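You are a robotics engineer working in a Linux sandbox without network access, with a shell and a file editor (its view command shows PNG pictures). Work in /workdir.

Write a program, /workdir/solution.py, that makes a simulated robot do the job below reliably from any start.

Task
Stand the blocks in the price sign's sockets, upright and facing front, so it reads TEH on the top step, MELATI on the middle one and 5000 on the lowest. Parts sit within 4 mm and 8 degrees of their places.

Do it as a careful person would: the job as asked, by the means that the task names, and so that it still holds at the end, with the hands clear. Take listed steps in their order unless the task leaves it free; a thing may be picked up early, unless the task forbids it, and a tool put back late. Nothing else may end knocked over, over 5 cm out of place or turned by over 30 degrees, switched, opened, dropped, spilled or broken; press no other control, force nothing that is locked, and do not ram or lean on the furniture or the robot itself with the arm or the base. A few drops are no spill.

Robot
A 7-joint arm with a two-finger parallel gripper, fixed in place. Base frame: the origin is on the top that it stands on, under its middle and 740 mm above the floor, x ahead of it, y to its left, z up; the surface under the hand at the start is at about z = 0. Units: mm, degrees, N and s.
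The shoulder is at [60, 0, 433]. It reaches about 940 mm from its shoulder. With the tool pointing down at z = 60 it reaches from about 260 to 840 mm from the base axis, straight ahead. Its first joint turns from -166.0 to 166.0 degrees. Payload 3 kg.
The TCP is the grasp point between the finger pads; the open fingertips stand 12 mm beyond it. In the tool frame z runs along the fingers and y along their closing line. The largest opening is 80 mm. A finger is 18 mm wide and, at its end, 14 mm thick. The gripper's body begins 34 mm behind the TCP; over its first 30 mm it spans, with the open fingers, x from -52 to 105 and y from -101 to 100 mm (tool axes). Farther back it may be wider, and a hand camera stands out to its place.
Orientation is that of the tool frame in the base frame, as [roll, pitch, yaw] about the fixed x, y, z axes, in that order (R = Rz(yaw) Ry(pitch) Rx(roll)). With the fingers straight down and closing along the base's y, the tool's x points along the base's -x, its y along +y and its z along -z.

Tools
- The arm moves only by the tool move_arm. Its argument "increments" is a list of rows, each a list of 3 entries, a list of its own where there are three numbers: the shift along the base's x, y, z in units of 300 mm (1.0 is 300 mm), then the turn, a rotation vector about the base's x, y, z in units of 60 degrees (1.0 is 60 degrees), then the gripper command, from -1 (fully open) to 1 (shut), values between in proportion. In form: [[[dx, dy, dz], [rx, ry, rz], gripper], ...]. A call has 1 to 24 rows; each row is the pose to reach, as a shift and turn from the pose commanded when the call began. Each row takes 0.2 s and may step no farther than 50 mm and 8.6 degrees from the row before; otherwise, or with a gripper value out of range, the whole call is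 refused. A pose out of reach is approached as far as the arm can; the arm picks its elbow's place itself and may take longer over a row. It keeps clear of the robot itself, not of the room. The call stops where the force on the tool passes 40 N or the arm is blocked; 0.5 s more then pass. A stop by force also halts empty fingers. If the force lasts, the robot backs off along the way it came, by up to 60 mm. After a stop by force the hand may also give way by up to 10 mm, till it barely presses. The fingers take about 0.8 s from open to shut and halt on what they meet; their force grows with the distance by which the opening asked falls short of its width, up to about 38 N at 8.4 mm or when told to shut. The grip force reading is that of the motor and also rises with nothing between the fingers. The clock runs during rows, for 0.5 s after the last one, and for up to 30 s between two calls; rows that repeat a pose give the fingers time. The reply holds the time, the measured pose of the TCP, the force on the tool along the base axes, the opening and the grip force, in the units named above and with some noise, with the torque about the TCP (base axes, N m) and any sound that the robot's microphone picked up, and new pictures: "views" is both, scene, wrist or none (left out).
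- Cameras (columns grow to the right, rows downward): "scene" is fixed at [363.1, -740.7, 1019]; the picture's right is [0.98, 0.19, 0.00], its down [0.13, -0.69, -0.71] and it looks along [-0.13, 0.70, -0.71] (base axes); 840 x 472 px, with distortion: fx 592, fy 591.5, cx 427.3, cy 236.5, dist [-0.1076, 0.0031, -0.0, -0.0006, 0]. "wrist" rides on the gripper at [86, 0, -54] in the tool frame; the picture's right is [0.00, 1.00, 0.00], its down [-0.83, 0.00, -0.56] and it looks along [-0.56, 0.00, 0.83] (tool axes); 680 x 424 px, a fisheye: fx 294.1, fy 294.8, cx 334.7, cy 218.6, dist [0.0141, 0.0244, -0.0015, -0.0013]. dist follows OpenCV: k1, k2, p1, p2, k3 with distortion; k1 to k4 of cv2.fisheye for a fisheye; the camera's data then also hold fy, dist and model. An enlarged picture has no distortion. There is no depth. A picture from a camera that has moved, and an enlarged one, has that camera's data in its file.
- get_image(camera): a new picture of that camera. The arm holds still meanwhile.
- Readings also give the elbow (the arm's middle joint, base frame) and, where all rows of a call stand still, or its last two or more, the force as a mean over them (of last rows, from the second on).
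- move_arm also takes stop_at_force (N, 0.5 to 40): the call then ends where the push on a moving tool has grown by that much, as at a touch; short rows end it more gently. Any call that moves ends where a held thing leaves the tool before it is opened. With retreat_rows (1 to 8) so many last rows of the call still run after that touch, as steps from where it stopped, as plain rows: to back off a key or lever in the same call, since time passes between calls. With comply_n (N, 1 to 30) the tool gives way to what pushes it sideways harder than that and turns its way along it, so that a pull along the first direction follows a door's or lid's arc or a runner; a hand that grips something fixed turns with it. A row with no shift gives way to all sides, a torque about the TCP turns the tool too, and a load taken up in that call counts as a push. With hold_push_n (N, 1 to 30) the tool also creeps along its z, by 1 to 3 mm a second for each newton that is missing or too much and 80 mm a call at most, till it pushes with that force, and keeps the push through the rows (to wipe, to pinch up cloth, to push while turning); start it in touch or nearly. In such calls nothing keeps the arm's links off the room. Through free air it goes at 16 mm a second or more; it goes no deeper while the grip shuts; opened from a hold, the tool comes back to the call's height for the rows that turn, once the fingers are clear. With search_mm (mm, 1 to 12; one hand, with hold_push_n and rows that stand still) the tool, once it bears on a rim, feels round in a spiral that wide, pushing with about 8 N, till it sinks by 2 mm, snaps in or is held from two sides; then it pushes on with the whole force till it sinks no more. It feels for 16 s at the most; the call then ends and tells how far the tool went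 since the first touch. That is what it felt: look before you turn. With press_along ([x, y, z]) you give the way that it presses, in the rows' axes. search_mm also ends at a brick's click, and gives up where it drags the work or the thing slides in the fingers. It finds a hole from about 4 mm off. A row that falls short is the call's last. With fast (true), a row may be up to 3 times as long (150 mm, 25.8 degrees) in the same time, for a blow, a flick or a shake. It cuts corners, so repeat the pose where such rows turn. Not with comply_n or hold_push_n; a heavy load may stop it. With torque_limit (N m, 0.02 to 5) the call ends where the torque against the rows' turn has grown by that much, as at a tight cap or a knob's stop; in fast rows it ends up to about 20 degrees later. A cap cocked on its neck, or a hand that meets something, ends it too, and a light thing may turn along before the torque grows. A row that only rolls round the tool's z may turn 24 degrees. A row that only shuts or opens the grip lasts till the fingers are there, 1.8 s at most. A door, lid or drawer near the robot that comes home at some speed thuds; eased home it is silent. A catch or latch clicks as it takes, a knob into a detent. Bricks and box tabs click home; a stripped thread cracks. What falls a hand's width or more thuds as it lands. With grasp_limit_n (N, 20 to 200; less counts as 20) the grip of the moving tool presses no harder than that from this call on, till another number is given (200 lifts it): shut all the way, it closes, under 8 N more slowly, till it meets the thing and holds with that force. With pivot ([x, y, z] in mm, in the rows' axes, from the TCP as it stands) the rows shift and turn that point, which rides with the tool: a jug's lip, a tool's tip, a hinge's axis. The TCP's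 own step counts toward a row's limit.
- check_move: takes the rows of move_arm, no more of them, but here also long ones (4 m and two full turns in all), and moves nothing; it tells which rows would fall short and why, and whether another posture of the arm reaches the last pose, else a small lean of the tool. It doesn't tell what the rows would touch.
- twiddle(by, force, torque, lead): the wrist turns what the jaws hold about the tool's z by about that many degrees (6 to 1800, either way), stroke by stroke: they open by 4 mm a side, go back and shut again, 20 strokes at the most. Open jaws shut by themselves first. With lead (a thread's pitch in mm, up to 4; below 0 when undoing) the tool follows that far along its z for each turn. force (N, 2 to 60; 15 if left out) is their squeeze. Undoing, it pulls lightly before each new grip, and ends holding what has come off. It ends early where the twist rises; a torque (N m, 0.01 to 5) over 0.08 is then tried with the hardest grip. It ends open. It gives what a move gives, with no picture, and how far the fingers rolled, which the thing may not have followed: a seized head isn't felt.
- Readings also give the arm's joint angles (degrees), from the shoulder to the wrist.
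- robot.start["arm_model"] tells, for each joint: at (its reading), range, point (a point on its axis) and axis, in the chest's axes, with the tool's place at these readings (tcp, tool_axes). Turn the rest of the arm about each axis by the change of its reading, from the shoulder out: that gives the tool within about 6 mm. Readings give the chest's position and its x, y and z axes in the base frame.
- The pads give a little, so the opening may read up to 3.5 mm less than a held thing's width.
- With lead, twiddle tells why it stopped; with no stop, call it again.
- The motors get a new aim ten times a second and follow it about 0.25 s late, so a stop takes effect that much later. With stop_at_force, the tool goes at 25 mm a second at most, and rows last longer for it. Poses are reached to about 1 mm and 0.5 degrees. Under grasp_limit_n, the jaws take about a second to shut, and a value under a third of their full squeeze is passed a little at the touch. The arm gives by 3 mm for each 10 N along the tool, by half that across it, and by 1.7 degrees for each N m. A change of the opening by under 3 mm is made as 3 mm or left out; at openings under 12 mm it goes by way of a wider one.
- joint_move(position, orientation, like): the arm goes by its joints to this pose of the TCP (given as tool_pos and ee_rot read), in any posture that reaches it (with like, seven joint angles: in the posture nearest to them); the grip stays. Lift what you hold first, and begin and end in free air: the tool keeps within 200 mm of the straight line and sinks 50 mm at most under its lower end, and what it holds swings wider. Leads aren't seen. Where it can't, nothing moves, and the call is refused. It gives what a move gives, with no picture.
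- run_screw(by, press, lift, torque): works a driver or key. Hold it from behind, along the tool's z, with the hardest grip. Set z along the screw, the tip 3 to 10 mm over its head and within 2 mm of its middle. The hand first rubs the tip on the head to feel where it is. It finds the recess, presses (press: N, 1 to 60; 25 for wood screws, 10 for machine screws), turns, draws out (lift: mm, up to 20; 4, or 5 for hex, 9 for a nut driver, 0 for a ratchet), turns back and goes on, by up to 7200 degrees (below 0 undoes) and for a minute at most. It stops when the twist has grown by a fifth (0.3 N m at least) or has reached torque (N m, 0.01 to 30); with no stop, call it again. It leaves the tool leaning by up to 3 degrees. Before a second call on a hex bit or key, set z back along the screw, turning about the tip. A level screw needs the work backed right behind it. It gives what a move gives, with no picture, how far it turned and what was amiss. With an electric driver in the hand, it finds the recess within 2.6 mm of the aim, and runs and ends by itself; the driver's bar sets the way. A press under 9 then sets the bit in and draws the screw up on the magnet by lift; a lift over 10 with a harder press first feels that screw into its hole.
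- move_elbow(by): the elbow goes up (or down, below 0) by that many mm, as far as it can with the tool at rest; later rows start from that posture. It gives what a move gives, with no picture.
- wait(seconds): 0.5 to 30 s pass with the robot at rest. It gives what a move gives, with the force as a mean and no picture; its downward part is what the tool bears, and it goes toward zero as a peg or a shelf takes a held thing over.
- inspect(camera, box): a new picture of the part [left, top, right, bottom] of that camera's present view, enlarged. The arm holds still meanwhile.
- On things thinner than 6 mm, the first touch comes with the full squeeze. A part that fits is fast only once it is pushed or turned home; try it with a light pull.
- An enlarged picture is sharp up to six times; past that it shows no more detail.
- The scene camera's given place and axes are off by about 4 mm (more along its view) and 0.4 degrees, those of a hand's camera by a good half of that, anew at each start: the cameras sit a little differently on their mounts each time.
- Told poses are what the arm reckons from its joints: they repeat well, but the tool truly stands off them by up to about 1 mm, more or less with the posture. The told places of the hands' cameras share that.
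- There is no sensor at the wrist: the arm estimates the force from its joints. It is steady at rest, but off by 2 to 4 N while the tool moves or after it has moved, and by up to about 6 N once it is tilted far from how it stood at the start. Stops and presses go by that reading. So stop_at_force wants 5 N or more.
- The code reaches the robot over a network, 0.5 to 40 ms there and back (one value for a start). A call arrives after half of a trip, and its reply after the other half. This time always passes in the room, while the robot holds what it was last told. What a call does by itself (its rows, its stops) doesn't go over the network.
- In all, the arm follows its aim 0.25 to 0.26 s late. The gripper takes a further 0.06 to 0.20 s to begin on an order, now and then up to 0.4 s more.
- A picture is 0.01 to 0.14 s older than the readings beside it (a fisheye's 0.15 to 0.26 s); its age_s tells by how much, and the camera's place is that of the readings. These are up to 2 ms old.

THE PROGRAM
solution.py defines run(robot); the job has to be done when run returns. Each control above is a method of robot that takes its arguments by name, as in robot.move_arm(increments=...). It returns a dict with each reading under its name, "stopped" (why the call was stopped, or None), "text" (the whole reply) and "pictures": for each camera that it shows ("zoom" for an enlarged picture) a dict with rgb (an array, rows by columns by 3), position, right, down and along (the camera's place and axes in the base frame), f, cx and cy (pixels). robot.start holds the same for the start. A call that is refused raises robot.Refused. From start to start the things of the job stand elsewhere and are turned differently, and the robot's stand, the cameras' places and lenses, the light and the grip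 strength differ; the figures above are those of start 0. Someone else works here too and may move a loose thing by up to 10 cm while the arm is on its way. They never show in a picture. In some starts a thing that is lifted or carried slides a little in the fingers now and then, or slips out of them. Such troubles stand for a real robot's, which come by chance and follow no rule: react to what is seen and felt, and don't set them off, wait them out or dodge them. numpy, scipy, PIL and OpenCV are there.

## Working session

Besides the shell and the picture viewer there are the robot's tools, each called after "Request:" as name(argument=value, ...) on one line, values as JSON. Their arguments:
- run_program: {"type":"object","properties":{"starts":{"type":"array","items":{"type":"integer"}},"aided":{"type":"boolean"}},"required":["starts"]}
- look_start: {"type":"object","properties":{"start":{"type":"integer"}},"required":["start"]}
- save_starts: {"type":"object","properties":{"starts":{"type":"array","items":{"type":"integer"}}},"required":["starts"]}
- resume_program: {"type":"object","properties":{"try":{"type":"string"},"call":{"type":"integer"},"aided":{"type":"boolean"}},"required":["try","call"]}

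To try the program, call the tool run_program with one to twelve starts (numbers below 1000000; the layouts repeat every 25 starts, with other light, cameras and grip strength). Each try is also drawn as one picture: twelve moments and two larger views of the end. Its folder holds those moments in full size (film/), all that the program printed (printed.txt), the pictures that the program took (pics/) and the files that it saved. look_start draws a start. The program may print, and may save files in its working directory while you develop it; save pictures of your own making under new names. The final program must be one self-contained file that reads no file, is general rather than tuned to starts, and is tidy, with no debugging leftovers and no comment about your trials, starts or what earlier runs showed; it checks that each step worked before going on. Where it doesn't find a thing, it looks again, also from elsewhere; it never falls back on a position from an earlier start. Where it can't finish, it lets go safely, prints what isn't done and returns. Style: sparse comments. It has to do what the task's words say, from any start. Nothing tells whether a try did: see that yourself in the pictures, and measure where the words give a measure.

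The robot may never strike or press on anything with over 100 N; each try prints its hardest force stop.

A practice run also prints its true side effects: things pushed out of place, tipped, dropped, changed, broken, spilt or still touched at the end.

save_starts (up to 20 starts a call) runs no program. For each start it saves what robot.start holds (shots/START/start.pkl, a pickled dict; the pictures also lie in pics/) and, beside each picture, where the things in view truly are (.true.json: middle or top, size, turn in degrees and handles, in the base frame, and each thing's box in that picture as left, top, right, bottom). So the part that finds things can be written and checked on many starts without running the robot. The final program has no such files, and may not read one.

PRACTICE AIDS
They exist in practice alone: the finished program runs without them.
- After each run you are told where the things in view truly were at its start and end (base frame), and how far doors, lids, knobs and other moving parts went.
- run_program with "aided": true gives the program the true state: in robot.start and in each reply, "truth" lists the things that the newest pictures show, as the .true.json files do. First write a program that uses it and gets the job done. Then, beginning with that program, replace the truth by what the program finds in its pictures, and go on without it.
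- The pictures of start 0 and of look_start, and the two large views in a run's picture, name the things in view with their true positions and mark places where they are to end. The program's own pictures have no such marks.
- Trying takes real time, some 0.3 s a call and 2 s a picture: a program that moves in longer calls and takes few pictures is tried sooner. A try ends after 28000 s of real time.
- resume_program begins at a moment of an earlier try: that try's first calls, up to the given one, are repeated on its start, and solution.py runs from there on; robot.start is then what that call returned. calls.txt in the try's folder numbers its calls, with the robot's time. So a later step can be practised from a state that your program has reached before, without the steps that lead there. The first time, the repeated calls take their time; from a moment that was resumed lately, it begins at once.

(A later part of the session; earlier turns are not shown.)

```bash
cd /workdir && cat parts/c_vision.py
```

```text
# ---------------------------------------------------------------- pictures

# Materials by log(R/G) and log(B/G), counted from the table's own values, and their spread.
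MATERIALS = {"table": (0.0, 0.0, 0.06), "white": (-0.09, 0.12, 0.07), "yellow": (0.1, -0.85, 0.2),
             "stand": (0.19, -0.13, 0.07), "teal": (-0.78, 0.19, 0.15), "blue": (-0.46, 0.52, 0.13),
             "cloth": (-0.58, -0.11, 0.1)}
TABLE_TINT = np.array([0.12, -0.2])


def chroma(rgb):
    smooth = cv2.GaussianBlur(rgb.astype(np.float32), (0, 0), 0.9) + 4
    return np.log(smooth[..., [0, 2]] / smooth[..., 1:2])


def table_tint(picture):
    """The most common tint near that of light wood: it gives the camera's colour cast."""
    tints = chroma(picture["rgb"])[::3, ::3].reshape(-1, 2)
    tint = TABLE_TINT
    for radius in (0.13, 0.1, 0.07, 0.05, 0.05):
        near = np.linalg.norm(tints - tint, axis=1) < radius
        tint = np.median(tints[near], axis=0) if near.any() else tint
    return tint


def told_pose(picture):
    axes = np.array([picture["right"], picture["down"], picture["along"]]).T
    return frame(Rotation.from_matrix(axes).as_matrix(), picture["position"])


def disc(radius):
    return cv2.getStructuringElement(cv2.MORPH_ELLIPSE, (2 * int(radius) + 1,) * 2)


def largest_patch(mask):
    count, labels, stats, _ = cv2.connectedComponentsWithStats(mask.astype(np.uint8))
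    return labels == (1 + stats[1:, cv2.CC_STAT_AREA].argmax() if count > 1 else -1)


def sample(image, pixels):
    pixels = pixels.astype(np.float32)
    return cv2.remap(image, pixels[..., 0], pixels[..., 1], cv2.INTER_LINEAR, borderMode=cv2.BORDER_REPLICATE)


def hidden(points, eye, boxes, margin=0.0):
    """Whether one of the boxes stands between each point and the eye."""
    blocked = np.zeros(points.shape[:-1], bool)
    for T, half in boxes:
        start = (eye - T[:3, 3]) @ T[:3, :3]
        way = (points - eye) @ T[:3, :3] + 1e-9
        a, b = (-half - margin - start) / way, (half + margin - start) / way
        blocked |= np.maximum(np.minimum(a, b).max(-1), 0) < np.minimum(np.maximum(a, b).min(-1), 1)
    return blocked


class View:
    """A picture of the hand camera, with its geometry and the material of each pixel."""

    def __init__(self, picture, reseat, tint, hand):
        self.told, self.pose, self.stacks = told_pose(picture), told_pose(picture) @ reseat, {}
        self.f = np.array([picture["f"], picture.get("fy", picture["f"])])
        self.centre = np.array([picture["cx"], picture["cy"]])
        self.lens = np.r_[picture["dist"][::-1], 1] if picture.get("model") == "fisheye" else None
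        self.rgb = picture["rgb"].astype(np.float32)
        self.shade = np.log(cv2.GaussianBlur(self.rgb.sum(-1), (0, 0), 0.7) + 30)
        tints = chroma(self.rgb) - tint
        self.offness = {name: (np.hypot(tints[..., 0] - a, tints[..., 1] - b) / spread).astype(np.float32)
                        for name, (a, b, spread) in MATERIALS.items()}
        self.best = np.minimum(np.min(list(self.offness.values()), axis=0), 2.5)
        grid = np.meshgrid(*[np.linspace(1, size - 2, size // 3) for size in self.rgb.shape[1::-1]])
        self.sights = self.rays(np.dstack(grid)) @ self.pose[:3, :3]
        self.valid = cv2.erode((self.rgb.max(-1) > 8).astype(np.uint8), disc(2)) & ~self.cover(hand, 2)

    @property
    def eye(self):
        return self.pose[:3, 3]

    def project(self, points):
        p = (points - self.eye) @ self.pose[:3, :3]
        if self.lens is None:
            return p[..., :2] / np.maximum(p[..., 2:], 1.0) * self.f + self.centre
        radius = np.hypot(p[..., :1], p[..., 1:2]) + 1e-9
        angle = np.minimum(np.arctan2(radius, p[..., 2:]), 1.45)
        return p[..., :2] * (angle * np.polyval(self.lens, angle ** 2) / radius) * self.f + self.centre

    def rays(self, pixels):
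        p = (pixels - self.centre) / self.f
        if self.lens is not None:
            angles = np.linspace(0, 1.45, 300)
            radius = np.linalg.norm(p, axis=-1, keepdims=True)
            p = unit(p) * np.tan(np.interp(radius, angles * np.polyval(self.lens, angles ** 2), angles))
        return unit(np.concatenate([p, np.ones_like(p[..., :1])], -1) @ self.pose[:3, :3].T)

    def at_height(self, pixels, z):
        rays = self.rays(pixels)
        return self.eye + rays * ((z - self.eye[2]) / np.minimum(rays[..., 2], -0.05))[..., None]

    def read(self, image, points):
        """The image's values where these points show; 0 outside."""
        pixels = np.rint(self.project(points)).astype(int)
        inside = np.clip(pixels, 0, np.array(image.shape[1::-1]) - 1)
        values = image[inside[..., 1], inside[..., 0]]
        values[(inside != pixels).any(-1)] = 0
        return values

    def mask(self, material):
        return (self.offness[material] <= self.best) & self.valid

    def layers(self, material):
        """For each pixel: whether it counts, how like this material it is, and its brightness."""
        if material not in self.stacks:
            likeness = np.exp((self.best ** 2 - np.maximum(self.offness[material], self.best) ** 2) / 4)
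            self.stacks[material] = np.dstack([self.valid, likeness, self.shade])
        return self.stacks[material]

    def cover(self, boxes, margin):
        """Mask of the pixels that these boxes take up."""
        covered = hidden(self.eye + 2000 * self.sights @ self.pose[:3, :3].T, self.eye, boxes, margin)
        return cv2.resize(covered.astype(np.uint8), self.rgb.shape[1::-1])


# ---------------------------------------------------------------- fitting shapes to pictures

class Shape:
    """Points along the convex edges of a prism, with the normals of the two faces that meet there."""

    def __init__(self, profile, length, spacing, rounding, solids):
        self.rounding, self.solids = rounding, solids
        corners = np.array([[0, y, z] for y, z in profile], float)
        sides = np.roll(corners, -1, 0) - corners
        x = np.array([1.0, 0, 0])
        normals = unit(np.cross(sides, x))
        edges = [(corner + end * length / 2 * x, side, normal, end * x)
                 for corner, side, normal in zip(corners, sides, normals) for end in (-1, 1)]
        edges += [(corner - length / 2 * x, length * x, before, normal)
                  for corner, before, normal in zip(corners, np.roll(normals, 1, 0), normals)
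                  if np.cross(before, normal)[0] > 0]
        samples = []
        for start, way, first, second in edges:
            count = 3 * max(1, round(np.linalg.norm(way) / spacing / 3))
            samples += [(start + (i + 0.7) / (count + 0.4) * way, unit(way), first, second) for i in range(count)]
        self.samples = np.array(samples).transpose(1, 0, 2)

    def outline(self, T, eye, coarse=False):
        """Edge points, their outward directions across the line of sight, and how many faces show at each."""
        points, tangents, first, second = self.samples[:, 1::3] if coarse else self.samples
        rays = unit(apply(inv(T), eye[None]) - points)
        faces = ((rays * first).sum(-1) > 0.03).astype(int) + ((rays * second).sum(-1) > 0.03)
        bulge = first + second
        across = unit(np.cross(tangents, rays))
        across *= np.sign((across * bulge).sum(-1, keepdims=True) + 1e-9)
        points = points + self.rounding * (np.where(faces[..., None] == 1, across, unit(bulge)) - bulge)
        return apply(T, points), across @ np.swapaxes(T[..., :3, :3], -1, -2), faces


def slab(low, high, spacing, rounding):
    profile = [(low[1], low[2]), (high[1], low[2]), (high[1], high[2]), (low[1], high[2])]
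    return Shape(profile, high[0] - low[0], spacing, rounding, [box(low, high)])


STAIRS = [(-1.5 * STEP_DEPTH, 0), (1.5 * STEP_DEPTH, 0)] + [
    (STEP_DEPTH * (row - back), STEP_TOPS[row]) for row in (2, 1, 0) for back in (0.5, 1.5)]
STAND_SHAPE = Shape(STAIRS, STEP_LENGTH, 8, 0, stand_boxes(np.eye(4)))
TRAY_SHAPE = slab([*-TRAY, TRAY_RIM - 3], [*TRAY, TRAY_RIM - 1], 8, 0)
BLOCK_SHAPE = slab(-BLOCK, BLOCK, 3, 0.6)


def edge_offsets(view, shape, T, material, others, reach):
    """How far the picture's edges lie from those of the model: points, directions, offsets, weights."""
    points, across, faces = shape.outline(T, view.eye)
    keep = (faces > 0) & (view.read(view.valid, points) > 0) & ~hidden(points, view.eye, others, 0.7)
    keep &= ~hidden(points, view.eye, [(T @ part, half) for part, half in shape.solids], -1.0)
    points, across, faces = points[keep], across[keep], faces[keep]
    pixel = np.linalg.norm(points - view.eye, axis=1) / view.f[0]
    if not keep.any():
        return points, across, pixel, pixel
    step = np.maximum(reach, 2 * pixel) / 14
    ticks = np.arange(-20, 21)
    track = view.project(points[:, None] + (step[:, None] * ticks)[..., None] * across[:, None])
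    colour = np.log(sample(view.rgb, track) + 12)
    slope = np.linalg.norm(colour[:, 8:-4] - colour[:, 4:-8], axis=-1)
    likeness = np.exp(-sample(view.offness[material], track) ** 2 / 8)
    inner, outer = likeness[:, :-12], likeness[:, 12:]
    gate = np.where(faces[:, None] == 1, inner * np.clip(0.15 + 2.5 * (inner - outer), 0, 1), 0.5 * inner * outer)
    peaks = (slope >= np.roll(slope, 1, 1)) & (slope >= np.roll(slope, -1, 1))
    peaks[:, [0, -1]] = False
    merit = peaks * gate * np.sqrt(slope) * np.exp(-(ticks[6:-6] / 14) ** 2)
    i, k = np.arange(len(points)), np.clip(merit.argmax(1), 1, 27)
    before, at, after = slope[i, k - 1], slope[i, k], slope[i, k + 1]
    offset = (k - 14 + np.clip(0.5 * (after - before) / (2 * at - before - after + 1e-6), -1, 1)) * step
    return points, across, offset, np.minimum(merit[i, k] / 0.2, 1) ** 2 / (0.3 + pixel ** 2)


def fit(views, shape, T, material, others, spread, reaches=(4, 3, 2, 1.5, 1.2), mount=np.zeros(6)):
    """Moves T till the model's edges lie on those in the pictures. spread is how far it may move
    along and about its own axes; mount is the same for the camera's seat on the hand."""
    start, reseated = T, np.eye(4)
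    prior = 1 / np.maximum(np.r_[spread, mount], 1e-4) ** 2
    for reach in reaches:
        rows, offsets, weights = [], [], []
        for view in views:
            points, across, offset, weight = edge_offsets(view, shape, T, material, others, reach)
            rows.append(np.hstack([sign * part @ F[:3, :3] for sign, F in ((1, T), (-1, view.pose))
                                   for part in (across, np.radians(np.cross(points - F[:3, 3], across)))]))
            offsets.append(offset)
            weights.append(weight)
        J, offset, weight = np.vstack(rows), np.concatenate(offsets), np.concatenate(weights) / 4
        moved = np.r_[difference(inv(start) @ T, np.eye(4)), difference(reseated, np.eye(4))]
        change = np.zeros(12)
        for scale in (1, 0.5, 0.3, 0.25):
            w = weight / (1 + ((offset - J @ change) / (scale * reach)) ** 2) ** 2
            change = np.linalg.solve((J.T * w) @ J + np.diag(prior), (J.T * w) @ offset - prior * moved)
        T = T @ nudged(np.eye(4), change[:6])
        if mount.any():
            reseated = reseated @ nudged(np.eye(4), change[6:])
            for view in views:
                view.pose = view.pose @ nudged(np.eye(4), change[6:])
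    return T


def evidence(views, shape, T, material, others, width):
    """How much of the shape's outline at T shows in the pictures, from 0 to 1, across each of its three axes."""
    found = sought = 1e-6
    for view in views:
        points, across, faces = shape.outline(T, view.eye, coarse=T.ndim > 2)
        span = np.linalg.norm(points[..., :1, :] - view.eye, axis=-1, keepdims=True)
        reach = np.maximum(width, 1.3 * span / view.f[0]) * across
        inner, outer = (view.read(view.layers(material), points + side * reach) for side in (-1, 1))
        weight = inner[..., 0] * outer[..., 0] * np.array([0, 1, 0.4])[faces] * ~hidden(points, view.eye, others)
        weight = weight[..., None] * (across @ T[..., :3, :3]) ** 2 * np.minimum(view.f[0] / span, 2)
        step = np.abs(inner[..., 2] - outer[..., 2])
        rim = np.minimum(np.maximum(inner[..., 1] - outer[..., 1], 0) + 2 * step, 1)
        crease = outer[..., 1] * np.minimum(0.4 + 5 * step, 1)
        found += (weight * (inner[..., 1] * np.where(faces == 1, rim, crease))[..., None]).sum(-2)
        sought += weight.sum(-2)
    doubt = 0.02 * points.shape[-2]
    overall = found.sum(-1, keepdims=True) / (sought.sum(-1, keepdims=True) + doubt)
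    return (found + doubt * overall) / (sought + doubt)


def anneal(score, poses, spread, width, rounds=6, count=300):
    """Random search about the best of these poses, with shrinking steps along their own axes."""
    random = np.random.default_rng(0)
    for scale in np.geomspace(1, 0.25, rounds):
        best = poses[np.argsort(-score(poses, width * scale))[:count // 15]]
        steps = random.normal(size=(count, 6)) * spread * scale * random.uniform(0.2, 1, (count, 1))
        poses = np.concatenate([best, best[random.integers(len(best), size=count)] @ nudged(np.eye(4), steps)])
    return poses[score(poses, width * scale).argmax()]


# ---------------------------------------------------------------- reading glyphs

GLYPH_MIDDLE = 7.0
STROKES = {"T": [[-9, 11, 9, 11], [0, 11, 0, -11]], "L": [[-7, 11, -7, -11, 8, -11]], "I": [[0, 11, 0, -11]],
           "E": [[8, 10, -7, 10, -7, -10, 8, -10], [-7, 0, 6, 0]], "A": [[-8, -9, 0, 9, 8, -9], [-5, -4, 5, -4]],
           "H": [[-7, 9, -7, -9], [7, 9, 7, -9], [-7, 0, 7, 0]], "M": [[-8, -8, -8, 8, -6, 8, 0, -8, 6, 8, 8, 8, 8, -8]],
           "5": [[6, 11, -5, 11, -6, 1, -2, 3, 3, 3, 7, -1, 7, -7, 3, -11, -3, -11, -7, -7]],
           "0": [[-2, 11, 2, 11, 6, 7, 7, 0, 6, -7, 2, -11, -2, -11, -6, -7, -7, 0, -6, 7, -2, 11]]}
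FLIPS = frame(np.array([np.eye(3), rot(1, 180), rot(2, 180), rot(0, 180)]))


def material_of(glyph):
    return "yellow" if glyph.isdigit() else "white"


def template(glyph):
    image = np.zeros((57, 49), np.float32)
    for stroke in STROKES[glyph]:
        cv2.polylines(image, [np.reshape(stroke, (-1, 2)).astype(np.int32) * [2, -2] + [24, 28]], False, 1.0, 7)
    return cv2.GaussianBlur(image, (0, 0), 1.5)


def read_front(view, T, material, others):
    """Match and glyph on the front of a block at T; None where the picture doesn't show it well."""
    x, z = np.meshgrid(np.linspace(-14, 14, 57), GLYPH_MIDDLE + np.linspace(17, -17, 69))
    points = apply(T, np.stack([x, np.full_like(x, -BLOCK[1]), z], -1))
    way, probes = view.eye - T[:3, 3], points[6:-6:4, 6:-6:4]
    detail = -unit(way) @ T[:3, 1] * view.f[0] / np.linalg.norm(way)
    shown = (view.read(view.valid, probes) > 0) & ~hidden(probes, view.eye, others)
    if -unit(way) @ T[:3, 1] < 0.3 or detail < 0.6 or shown.mean() < 0.9:
        return None
    ink = -np.log(sample(view.rgb, view.project(points))[..., 1] + 10)
    if ink[6:-6, 6:-6].std() < 0.1:
        return 0.0, None
    return max((cv2.matchTemplate(ink, template(glyph), cv2.TM_CCOEFF_NORMED).max(), glyph)
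               for glyph in STROKES if material_of(glyph) == material)
```

```bash
cd /workdir && cat parts/d_scene.py
```

```text
# ---------------------------------------------------------------- the things on the table

CELL = 5.0
GRID = np.stack(np.meshgrid(np.arange(-600, 1200, CELL), np.arange(-1000, 1100, CELL), [0.0]), -1)[:, :, 0]
STANCES = np.array([np.eye(3), rot(0, 90), rot(1, 90)])
SURE_OF_BLOCK, SURE_OF_STAND = 0.55, 0.35  # least evidence across any axis


def plan_view(views, materials, z):
    """Of the pictures that show each cell of the level z, the share with one of these materials there."""
    seen = sum(view.read(view.valid, GRID + z * UP).astype(int) for view in views)
    hits = sum(view.read(sum(map(view.mask, materials)), GRID + z * UP).astype(int) for view in views)
    return hits / np.maximum(seen, 1)


def main_patch(cells, radius):
    return largest_patch(cv2.morphologyEx(cells.astype(np.uint8), cv2.MORPH_OPEN, disc(radius / CELL)))


def footprint(cells):
    """Frame, with x along the long side, and half sizes of the least rectangle round these cells."""
    centre, size, yaw = cv2.minAreaRect(GRID[cells][:, :2].astype(np.float32))
    return frame(rot(2, yaw + 90 * (size[1] > size[0])), [*centre, 0]), np.sort(size)[::-1] / 2


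def tray_boxes(T):
    x, y = TRAY
    return ([box([-x, -y, 0], [x, y, TRAY_FLOOR], T)]
            + [box([-x, side * y, 0], [x, side * (y - 4), TRAY_RIM], T) for side in (-1, 1)]
            + [box([side * x, -y, 0], [side * (x - 4), y, TRAY_RIM], T) for side in (-1, 1)]
            + [box([8 - x, rail - 4, 0], [x - 8, rail + 4, 12], T) for rail in (-54.5, -30.5, 30.5, 54.5)])


def settle(views, shape, T, material):
    """The better fit of a large thing's two ways round."""
    fits = [fit(views, shape, T @ frame(rot(2, turn)), material, [], [25, 25, 0, 0, 0, 10], (14, 9, 6, 4, 3))
            for turn in (0, 180)]
    return max(fits, key=lambda pose: evidence(views, shape, pose, material, [], 4).mean())


def gap_to(T, boxes):
    """Least gap between a block at T and these boxes."""
    others, halves = stack(boxes)
    return box_gap(others, halves, np.broadcast_to(T, others.shape), np.broadcast_to(BLOCK, halves.shape)).min()


class Block:
    def __init__(self, pose, material):
        self.pose, self.material = pose, material
        self.glyph, self.match = None, 0.76
        self.backed = False  # its blank back has been seen: the pose is right, but maybe upside down

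    def read(self, view, others):
        for flip in FLIPS[:2] if self.backed or self.glyph else FLIPS:
            match, glyph = read_front(view, self.pose @ flip, self.material, others) or (-1, None)
            if match > self.match:
                self.pose, self.match, self.glyph = self.pose @ flip, match, glyph
                return self.read(view, others)
            if match == 0 and not (self.backed or self.glyph):
                self.pose, self.backed = self.pose @ flip @ FLIPS[2], True
                return


class Scene:
    """What lies where on the table, from pictures of the whole of it."""

    def __init__(self, views):
        table = main_patch(plan_view(views, ["table", "stand", "teal", "blue"], 0) > 0.5, 25)
        if not table.any():
            raise Trouble("the table isn't in sight")
        self.table = cv2.convexHull(GRID[table][:, :2].astype(np.float32))[:, 0]
        self.on_table = self.inside(GRID) > 0
        T, half = footprint(table)
        far = -np.sign(inv(T)[1, 3])
        wall = box([-1500, far * half[1], 0], [1500, far * 1500, 1500], T)
        self.room, self.clutter, self.blocks = [PLATE, POLE, TABLE, wall], [], []
        self.bare = plan_view(views, ["table"], 0) > 0.5
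        self.stand = self.find(views, STAND_SHAPE, "stand")
        if self.stand is None:
            raise Trouble("the stand isn't in sight")
        self.trays = []

    def patch(self, views, material, z):
        cells = (plan_view(views, [material], z) >= 0.5) & self.on_table
        return main_patch(cv2.morphologyEx(cells.astype(np.uint8), cv2.MORPH_CLOSE, disc(3)), 20)

    def find(self, views, shape, material):
        """Pose of a large thing that stands on the table, or None."""
        cells = self.patch(views, material, 10)
        if not cells.any():
            return None
        random = np.random.default_rng(0)
        places = np.median(GRID[cells], axis=0) + random.normal(size=(900, 3)) * [22, 22, 0]
        rough = anneal(lambda T, width: evidence(views, shape, T, material, [], width).mean(-1),
                       frame(rot(2, random.uniform(0, 360, 900)), places), np.array([12, 12, 0, 0, 0, 6]), 14)
        return settle(views, shape, rough, material)

    def add_trays(self, views):
        self.trays = [T for name in ("teal", "blue") for T in [self.find(views, TRAY_SHAPE, name)] if T is not None]

    def add_clutter(self, views):
        cells = self.patch(views, "cloth", 25)
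        if cells.any():
            T, half = footprint(cells)
            self.clutter = [box([*-half, 0], [*half, 70], T), box([*-0.75 * half, 70], [*0.75 * half, 140], T)]

    def inside(self, points):
        """How far these points lie within the table's outline."""
        normals = unit(np.roll(self.table, -1, 0) - self.table)[:, ::-1] * [-1, 1]
        return (points[..., :2] @ normals.T - (self.table * normals).sum(1)).min(-1)

    def solids(self, without=None):
        return stand_boxes(self.stand) + [(block.pose, BLOCK) for block in self.blocks if block is not without]

    def obstacles(self, without=None):
        return self.room + self.clutter + [part for T in self.trays for part in tray_boxes(T)] + self.solids(without)

    def blinds(self, without=None):
        """What hides a block's edges, or would be taken for them."""
        return self.solids(without) + [box([*-TRAY, 0], [*TRAY, TRAY_RIM], T) for T in self.trays]

    def ground(self, points):
        """Height of what would bear a block at these points."""
        height = np.zeros(points.shape[:-1])
        for T, half in [tray_boxes(T)[0] for T in self.trays] + stand_boxes(self.stand) + [PLATE]:
            over = (np.abs((points - T[:3, 3]) @ T[:3, :2]) < half[:2]).all(-1)
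            height[over] = T[2, 3] + half[2]
        return height

    def socket_of(self, block):
        """The socket in which this block stands as the sign needs it, or None."""
        for k, (glyph, _, _) in enumerate(SOCKETS):
            off = difference(block.pose, seat(self.stand, k))
            if block.glyph == glyph and np.linalg.norm(off[:3]) < 3.5 and np.linalg.norm(off[3:]) < 7:
                return k
        return None

    def track_stand(self, view, others):
        """Fits the stand to a close picture, and tells whether it is still there."""
        others = others + [(block.pose, BLOCK) for block in self.blocks]
        T = fit([view], STAND_SHAPE, self.stand, "stand", others, [3, 3, 0, 0, 0, 1.5])
        if evidence([view], STAND_SHAPE, T, "stand", others, 2)[:2].min() < SURE_OF_STAND:
            return False
        for block in self.blocks:
            if self.ground(block.pose[None, :3, 3])[0] in STEP_TOPS:
                block.pose = T @ inv(self.stand) @ block.pose
        self.stand = T
        return True

    def strays(self, view):
        """Patches in a block's colour that no known block explains, widest first: pixel and material."""
        table = view.mask("table") > 0
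        bright = view.shade > (np.median(view.shade[table]) - 0.25 if table.any() else 0)
        free = 1 - view.cover([(block.pose, BLOCK) for block in self.blocks] + [POLE, TRUNK], 2.5)
        found = []
        for material, mask in (("white", view.mask("white") & bright), ("yellow", view.mask("yellow"))):
            depth = cv2.distanceTransform(np.pad(mask & free, 1), cv2.DIST_L2, 5)[1:-1, 1:-1]
            pixels = np.argwhere((depth >= 2) & (depth == cv2.dilate(depth, disc(4))))[:, ::-1]
            span = np.linalg.norm(view.at_height(pixels, 30) - view.eye, axis=1)
            widths = 2 * depth[pixels[:, 1], pixels[:, 0]] * span / view.f[0]
            keep = (widths > 9) & (widths < 60) & (self.inside(view.at_height(pixels, 0)) > 25)
            found += [(width, pixel, material) for width, pixel in zip(widths[keep], pixels[keep])]
        return [stray[1:] for stray in sorted(found, key=lambda stray: -stray[0])]

    def at_rest(self, T, eye):
        """The pose near T, on the line of sight, in which a block lies level or stands in a socket."""
        axis = np.abs(T[2, :3]).argmax()
        lean = np.cross(T[:3, axis] * np.sign(T[2, axis]), UP)
        ground = self.ground(T[None, :3, 3])[0]
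        rise = ground + BLOCK[axis] - T[2, 3]
        if axis == 2 and ground in STEP_TOPS and rise > SOCKET_DEPTH - 3:
            rise -= SOCKET_DEPTH
        sight = eye - T[:3, 3]
        return nudged(T, np.r_[sight * rise / sight[2], np.degrees(lean)])

    def refit(self, block, views):
        """Fits a block to these pictures, and tells whether it is there."""
        model = block.material, self.blinds(block)
        T = fit(views, BLOCK_SHAPE, block.pose, *model, [4] * 6)
        level = self.at_rest(T, views[0].eye)
        if (np.abs(difference(level, T)) < 11).all():
            upward = np.abs(level[2, :3]).round()
            level = fit(views, BLOCK_SHAPE, level, *model, np.r_[4 - 4 * upward, 4 * upward])
            scores = [evidence(views, BLOCK_SHAPE, pose, *model, 0.9).mean() for pose in (level, T)]
            T = level if scores[0] > scores[1] - 0.04 else T
        there = evidence(views, BLOCK_SHAPE, T, *model, 1.4).min() > SURE_OF_BLOCK
        if there:
            block.pose = T
        return there

    def search(self, views, pixel, material):
        """The likeliest pose for a block that shows at this pixel of the first picture."""
        random, count, view = np.random.default_rng(len(self.blocks)), 1500, views[0]
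        tilts = Rotation.from_rotvec(random.normal(size=(count, 3)) * (random.random((count, 1)) < 0.25) * 0.4)
        R = tilts.as_matrix() @ rot(2, random.uniform(0, 180, count)) @ STANCES[random.integers(3, size=count)]
        half_height = np.abs(R[:, 2]) @ BLOCK
        ground = self.ground(view.at_height(pixel, random.uniform(0, 130, count))) + random.choice([0, 0, 0, 8], count)
        places = view.at_height(pixel, ground + half_height * random.uniform(0.8, 2, count))
        places = np.c_[places[:, :2] + random.normal(size=(count, 2)) * 5, ground + half_height]
        others = [part for part in self.solids() if point_gap(places, *part).min() < 40]

        def score(T, width):
            corners = apply(T, CORNERS * (BLOCK - 2))
            clearance = (corners[..., 2] - self.ground(corners)).min(-1)
            astray = np.linalg.norm(np.cross(T[:, :3, 3] - view.eye, view.rays(pixel)), axis=-1) > 30
            unlikely = 0.005 * np.clip(np.abs(clearance - 6) - 5, 0, 20) + astray
            return evidence(views, BLOCK_SHAPE, T, material, others, width).mean(-1) - unlikely

        return anneal(score, frame(R, places), np.array([3, 3, 3, 6, 6, 6]), 5)

    def add_blocks(self, view, earlier):
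        """Finds the blocks that this picture shows and that aren't known yet."""
        for k, (glyph, _, _) in enumerate(SOCKETS):
            T, material = seat(self.stand, k), material_of(glyph)
            top = apply(T, BLOCK * [[0, 0, 1]])
            if view.read(view.mask(material), top)[0]:
                self.admit(Block(T, material), [view] + sharpest(earlier, top))
        tried = []
        while len(tried) < 16:
            strays = [(pixel, material) for pixel, material in self.strays(view)
                      if all(angle_between(view.rays(pixel), ray) > 2 for ray in tried)]
            if not strays:
                break
            pixel, material = strays[0]
            tried.append(view.rays(pixel))
            views = [view] + sharpest(earlier, view.at_height(pixel[None], 40))
            self.admit(Block(self.search(views, pixel, material), material), views)

    def admit(self, block, views):
        others = [(other.pose, BLOCK) for other in self.blocks] + [TABLE]
        if gap_to(block.pose, others) > -7 and self.refit(block, views) and gap_to(block.pose, others) > -3.5:
            self.blocks.append(block)


def sharpest(views, point):
    """The three pictures that show this point best."""
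    showing = [view for view in views if view.read(view.valid, point)[0]]
    return sorted(showing, key=lambda view: np.linalg.norm(point - view.eye) / view.f[0])[:3]
```

```bash
cd /workdir && cat parts/e_arm.py parts/f_plan.py
```

```text
# ---------------------------------------------------------------- moving, gripping and looking

LEVEL = 155.0  # the hand travels above this, clear of anything that may stand or be put on the table
EVERYTHING = box([-2000, -2000, 0], [2000, 2000, LEVEL - 15])
TOUCH = 9.0


def closing_axis(in_hand):
    return np.abs(in_hand[1, :3]).argmax()


def squared(in_hand):
    """The pose that a block takes between shut jaws."""
    face = in_hand[:3, closing_axis(in_hand)]
    turn = np.degrees(np.cross(face * np.sign(face[1]), [0, 1, 0]))
    return nudged(in_hand, np.r_[0, -in_hand[1, 3], 0, turn])


class Arm:
    def __init__(self, robot):
        self.robot, self.state = robot, robot.start
        self.aim, self.opening = self.pose, OPEN
        self.held = self.in_hand = self.as_picked = self.perch = None
        picture = robot.start["pictures"]["wrist"]
        self.camera, self.reseat, self.tint = inv(self.pose) @ told_pose(picture), np.eye(4), table_tint(picture)

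    @property
    def pose(self):
        return frame(Rotation.from_euler("xyz", self.state["ee_rot"], degrees=True).as_matrix(), self.state["tool_pos"])

    @property
    def joints(self):
        return np.array(self.state["joint angles"])

    def space(self, obstacles):
        return Space(obstacles, self.state["grip_width"], self.in_hand if self.held else None)

    def boxes(self):
        """Fingers, palm and what they hold."""
        parts = hand_boxes(self.state["grip_width"])[:5] + ([(self.in_hand, BLOCK)] if self.held else [])
        return [(self.pose @ T, half) for T, half in parts]

    def grips(self, in_hand):
        return abs(self.state["grip_width"] + 0.5 - 2 * BLOCK[closing_axis(in_hand)]) < 3.5

    def took(self, reply, aim):
        """Takes in the reply to a move, and tells whether the hand got where it should."""
        self.state = reply
        arrived = not reply["stopped"] and (np.abs(difference(self.pose, aim)) < 2.5).all()
        self.aim = aim if arrived else self.pose
        if self.held and not self.grips(self.in_hand):
            self.held = None
            raise Trouble("the block has slipped out of the fingers")
        return arrived

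    def rows(self, change, shares, **options):
        increments = [[(change[:3] * share / 300).tolist(), (change[3:] * share / 60).tolist(), 1 - self.opening / 40]
                      for share in shares]
        return self.took(self.robot.move_arm(increments=increments, **options), nudged(self.aim, change))

    def line(self, T, step=25.0, **options):
        change = difference(T, self.aim)
        count = int(min(max(np.linalg.norm(change[:3]) / step, np.linalg.norm(change[3:]) / 6) + 1, 24))
        return self.rows(change, np.arange(1, count + 1) / count, **options)

    def grip(self, opening):
        if opening != self.opening:
            self.opening, self.held = opening, None
            self.rows(np.zeros(6), [0])

    def hop(self, q, splits=3):
        T, halfway = forward(q)[0], (self.joints + q) / 2
        try:
            reply = self.robot.joint_move(position=T[:3, 3].tolist(), like=q.tolist(), orientation=Rotation.from_matrix(
                T[:3, :3]).as_euler("xyz", degrees=True).tolist())
        except self.robot.Refused:
            if not splits:
                raise Trouble("the arm refuses the way") from None
            self.hop(halfway, splits - 1)
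            return self.hop(q, splits - 1)
        if not self.took(reply, T):
            raise Trouble("the arm was stopped on its way")

    def travel(self, q, room):
        way = self.space(room + [EVERYTHING]).route(self.joints, q)
        if way is None:
            raise Trouble("there is no clear way")
        for posture in way:
            self.hop(posture)

    def descend(self, T, force=TOUCH, step=25.0):
        """Feels its way down to T, and remembers the way back."""
        if self.perch is None:
            self.perch = self.aim
        return self.line(T, step, stop_at_force=force)

    def rise(self, way=UP):
        """Goes back up to the level of travel."""
        if self.perch is not None:
            if not self.line(shifted(self.aim, way * max(self.perch[2, 3] - self.aim[2, 3], 0) / way[2])):
                raise Trouble("the hand was held back on its way up")
            self.perch = None

    def look(self, between_fingers=False):
        self.rows(np.zeros(6), [0], views="wrist")
        masked = self.boxes()[4:5] if between_fingers else self.boxes()
        return View(self.state["pictures"]["wrist"], self.reseat, self.tint, masked)

    def zoom(self, view, points):
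        """An enlarged part of the view just taken, round these points."""
        pixels, size = view.project(points), np.array(view.rgb.shape[1::-1])
        half = np.clip(np.ptp(pixels, axis=0) / 2 + 10, 60, size / 2)
        middle = np.clip((pixels.min(0) + pixels.max(0)) / 2, half, size - half)
        reply = self.robot.inspect(camera="wrist", box=np.r_[middle - half, middle + half].astype(int).tolist())
        return View(reply["pictures"]["zoom"], self.reseat, self.tint, self.boxes())

    def track_held(self, view, others):
        """Measures how the held block lies in the fingers; tells whether it can be made out."""
        T = find_held(view, self.pose @ self.as_picked, self.pose @ self.in_hand, closing_axis(self.in_hand),
                      self.held.material, others)
        if T is not None:
            self.in_hand = inv(self.pose) @ T
        return T is not None


def find_held(view, picked, last_seen, axis, material, others):
    """Pose of a block between the jaws, where it may slide and turn; a change has to show clearly."""
    closing = np.eye(3)[axis]
    slide, turn = np.r_[1 - closing, 0, 0, 0], np.r_[0, 0, 0, closing]

    def score(T, width=0.6):
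        swing = angle_between(T[..., :3, axis - 1], picked[:3, axis - 1])
        return (evidence([view], BLOCK_SHAPE, T, material, others, width).mean(-1)
                - 0.006 * distance(T, picked) - 0.003 * swing)

    best = max((fit([view], BLOCK_SHAPE, T, material, others, [0.7, 0.7, 0.7, 0, 0, 0], (2, 1.5, 1.2, 1.2))
                for T in (picked, last_seen)), key=score)
    centred = shifted(picked, picked[:3, axis] * ((best - picked)[:3, 3] @ picked[:3, axis]))
    steps = np.random.default_rng(0).normal(size=(3000, 6)) * (7 * slide + 12 * turn)
    moved = anneal(score, centred @ nudged(np.eye(4), steps), 1.5 * slide + 3 * turn, 1.8)
    moved = fit([view], BLOCK_SHAPE, moved, material, others, 1.5 * slide + 3 * turn, (1.5, 1.2, 1.2))
    if score(moved) > score(best) + 0.05:
        best = moved
    return best if score(best) > 0.45 else None


# ---------------------------------------------------------------- planning

def all_grasps():
    """Tool poses in a block's frame, with their closing axis, a number for their direction, and a cost."""
    offsets = [np.unique(np.r_[side, np.negative(side)]) for side in ((0, 6, 12), (0, 6.5, 9, 11), (0, 8, 15, 21, 24))]
    pad = np.array(list(itertools.product(np.linspace(-8, 8, 9), [0], np.linspace(-11, 11, 12))))
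    grasps = []
    for number, (axis, side, angle) in enumerate(itertools.product(range(3), (1, -1), range(0, 360, 10))):
        y, z = side * np.eye(3)[axis], rot(axis, angle)[:, axis - 1]
        places = np.array(list(itertools.product(*[[0] if i == axis else offsets[i] for i in range(3)])))
        poses = frame(np.array([np.cross(y, z), y, z]).T, places)
        hold = (np.abs(apply(poses, pad)) <= BLOCK).all(-1).mean(-1)
        cost = 50 * (1 - hold) + 0.7 * np.abs(places @ np.cross(y, z)) + 0.1 * (places @ z) + 15 * (axis != 1)
        grasps += [(T, axis, number, c) for T, c, h in zip(poses, cost, hold) if h > 0.3]
    return [np.array(column) for column in zip(*grasps)]


GRASPS, GRASP_AXES, GRASP_DIRECTIONS, GRASP_COSTS = all_grasps()
PLAYS = {16.0: 0, 7.0: 25}  # how much wider than the block the jaws open, and its cost
RELEASE = 8.0
SHORT = 5.0  # where the palm has no room, a block is let go this much short of the socket's floor
RESTS = np.array([np.eye(3), rot(1, 90), rot(1, -90), rot(0, 90), rot(0, -90), rot(0, 180)])


def way_up(tool):
    """The steepest direction in which open jaws leave a block without touching it."""
    return unit(UP - tool[..., :3, 1] * tool[..., 2:3, 1])


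def perch_over(tool, in_hand, way):
    """The pose from which the hand comes down to this one, with itself and the block above LEVEL."""
    parts, halves = stack(hand_boxes(OPEN) + [(in_hand, BLOCK)])
    lowest = apply(tool @ parts, CORNERS * halves[:, None])[..., 2].min()
    return shifted(tool, way * max(LEVEL - lowest, 30) / way[2])


def slant_cost(tools):
    tilt = angle_between(tools[..., :3, 2], -UP)
    return np.where((tilt < 72) & (np.abs(tools[..., 2, 1]) < 0.65), 0.7 * tilt, np.inf)


def turns_needed(T, block):
    """How often a block at T has to be tipped over till it stands the right way up."""
    upward = T[2, 2] if block.glyph else abs(T[2, 2])
    return 0 if upward > 0.8 else 2 if upward < -0.8 else 1


class Planner:
    """Chooses grasps and places for one block in the scene as it is now."""

    def __init__(self, scene, block, joints, failures):
        self.scene, self.block, self.joints, self.failures = scene, block, joints, failures
        self.obstacles = scene.obstacles(block)
        self.known = {}

    def clearance_cost(self, tools, ways, axes, play, extra=()):
        gap = np.where(np.isfinite(slant_cost(tools)), Space.FAR, -1)
        for axis, height in itertools.product(np.unique(axes), (0, 12, 28, 50, 85)):
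            chosen = (axes == axis) & (gap > 1.5)
            space = Space(self.obstacles + list(extra), 2 * BLOCK[axis] + play)
            gap[chosen] = np.minimum(gap[chosen], space.hand_gap(shifted(tools[chosen], height * ways[chosen])))
        cost = slant_cost(tools) + 8 * np.maximum(5.5 - gap, 0)
        for failure in self.failures:
            cost += 40 * ((distance(tools, failure) < 30) & (np.abs(tools - failure)[:, :3, :3].max((1, 2)) < 0.25))
        return np.where(gap > 1.5, cost, np.inf)

    def reach(self, tool, in_hand, way, near):
        """Cost and joint angles of the perch from which the arm gets down to this pose."""
        perch = perch_over(tool, in_hand, way)
        effort, q = Space(self.obstacles, 40).posture([perch, (perch + tool) / 2, tool], near)
        return 0.4 * effort, q

    def pick_costs(self, source, grasps, axes):
        tools = source @ grasps
        return [penalty + self.clearance_cost(tools, way_up(tools), axes, play, [(source, BLOCK)])
                for play, penalty in PLAYS.items()]

    def place_costs(self, target, grasps, axes):
        ways, in_socket = np.tile(UP, (len(grasps), 1)), target[2, 3] > BLOCK[2] + 1
        return [6 * short + self.clearance_cost(shifted(target @ grasps, short * UP), ways, axes, RELEASE)
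                for short in (0, SHORT * in_socket)]

    def cached(self, costs, pose, chosen):
        known = self.known.setdefault((costs, pose.tobytes()), np.full((2, len(GRASPS)), np.nan))
        new = chosen[np.isnan(known[0, chosen])]
        known[:, new] = costs(pose, GRASPS[new], GRASP_AXES[new])
        return known

    def carries(self, source, target):
        """Yields cost, grasp, play and perch for each direction of grasp that takes the block from source to target."""
        rough = GRASP_COSTS + slant_cost(source @ GRASPS) + slant_cost(target @ GRASPS)
        order = np.argsort(rough)[:np.isfinite(rough).sum()]
        done = set()
        for chunk in np.array_split(order, len(order) // 400 + 1):
            placing = self.cached(self.place_costs, target, chunk).min(0)
            chunk = chunk[np.isfinite(placing[chunk])]
            picking = self.cached(self.pick_costs, source, chunk)
            for cost, i in sorted(zip((GRASP_COSTS + placing + picking.min(0))[chunk], chunk)):
                if np.isfinite(cost) and GRASP_DIRECTIONS[i] not in done:
                    done.add(GRASP_DIRECTIONS[i])
                    G = GRASPS[i]
                    pick, q = self.reach(source @ G, inv(G), way_up(source @ G), self.joints)
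                    place = np.inf if q is None else self.reach(target @ G, inv(G), UP, q)[0]
                    if np.isfinite(place):
                        yield cost + pick + place, G, list(PLAYS)[picking[:, i].argmin()], q

    def carry(self, source, target, choices=8):
        return min(itertools.islice(self.carries(source, target), choices), key=lambda plan: plan[0], default=None)

    def is_tight(self, target):
        """Whether a block can't be put here by its front and back, so that its neighbours have to wait."""
        by_faces = np.nonzero((GRASP_AXES == 1) & (slant_cost(target @ GRASPS) < 25))[0]
        costs = (GRASP_COSTS + self.cached(self.place_costs, target, by_faces).min(0))[by_faces]
        return all(self.reach(target @ G, inv(G), UP, self.joints)[1] is None
                   for G in GRASPS[by_faces[np.argsort(costs)[:np.isfinite(costs).sum()]]])

    def spots(self):
        """A few bare places on the table with room for the hand round them."""
        cells = GRID[::4, ::4][cv2.erode(self.scene.bare.astype(np.uint8), disc(6))[::4, ::4] > 0]
        room = point_gap(cells[:, None] + 10 * UP, *stack([part for part in self.obstacles if part is not TABLE])).min(1)
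        cost = (0.3 * np.abs(np.linalg.norm((cells - SHOULDER)[:, :2], axis=1) - 480) + 0.6 * np.maximum(170 - room, 0)
                + 0.1 * np.linalg.norm(cells - self.scene.stand[:3, 3], axis=1) + 0.5 * np.maximum(60 - cells[:, 0], 0))
        cost[(room < 55) | (self.scene.inside(cells) < 70)] = np.inf
        spots = []
        while len(spots) < 3 and np.isfinite(cost).any():
            spots.append(cells[cost.argmin()])
            cost[np.linalg.norm(cells - spots[-1], axis=1) < 130] = np.inf
        return spots

    def rests(self, source, turns):
        """Poses on the table that leave this many tips to do, the least turned from source first."""
        poses = []
        for spot in self.spots():
            swing = rot(2, heading(spot - SHOULDER) - heading(source[:3, 3] - SHOULDER)) @ source[:3, :3]
            here = [frame(rot(2, yaw) @ R, spot + UP * (np.abs(R[2]) @ BLOCK)) for R in RESTS for yaw in range(0, 360, 45)]
            poses += sorted((T for T in here if turns_needed(T, self.block) == turns),
                            key=lambda T: -(T[:3, :3] * swing).sum())
        return poses

    def leads_on(self, rest, seats):
        """Whether the block can be taken from this rest to a socket, or to a rest that is nearer to that."""
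        turns = turns_needed(rest, self.block)
        targets = self.rests(rest, turns - 1)[:8] if turns else seats
        return not targets or any(self.carry(rest, T, 1) for T in targets)

    def by_way_of_table(self, seats):
        """The carry to a place on the table from which the block gets farther, and that place."""
        source = self.block.pose
        for turns in range(turns_needed(source, self.block) + 1):
            for rest in self.rests(source, turns):
                if self.carry(source, rest, 1) and self.leads_on(rest, seats):
                    return self.carry(source, rest), rest
        return None, None

    def put(self, in_hand, targets):
        """The first of these places that the block can go to as it is held, and the perch over it."""
        for target in targets:
            if np.isfinite(self.place_costs(target, inv(in_hand)[None], closing_axis(in_hand)[None])).any():
                q = self.reach(target @ inv(in_hand), in_hand, UP, self.joints)[1]
                if q is not None:
                    return target, q
        return None, None


def viewpoint(arm, scene, target, facings, eyes):
    """Joint angles for a picture of the target from about one of these directions, and away from these eyes."""
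    yaw, tilt, lean, bearing, span = np.array(list(itertools.product(
        range(0, 360, 15), range(-36, 40, 12), (-20, 0, 20), (-22, 0, 22), (240, 290, 350))), float).T
    R = pointing_down(yaw, tilt, lean)
    sight = (R @ arm.camera[:3, :3] @ rot(1, bearing) @ rot(0, 9))[:, :, 2]
    eye = target - sight * span[:, None]
    tools = frame(R, eye - R @ arm.camera[:3, 3])
    cost = (2 * np.min([angle_between(-sight, facing) for facing in facings], axis=0)
            + 0.3 * np.abs(tilt) + 0.6 * np.abs(lean) + 0.4 * np.abs(bearing) + 0.2 * np.abs(span - 270))
    cost += 80 * hidden(eye, target, [part for part in scene.solids() if point_gap(target, *part) > 3])
    for used in eyes:
        cost += 50 * (np.linalg.norm(eye - used, axis=1) < 90)
    order = np.argsort(cost)[:2500]
    space, best = arm.space(scene.room + [EVERYTHING]), (np.inf, None)
    for i in order[space.hand_gap(tools[order]) > 15]:
        if cost[i] + 30 > best[0]:
            break
        effort, q = space.posture([tools[i]], arm.joints)
        best = min(best, (cost[i] + 0.5 * effort, q), key=lambda option: option[0])
    return best[1]
```

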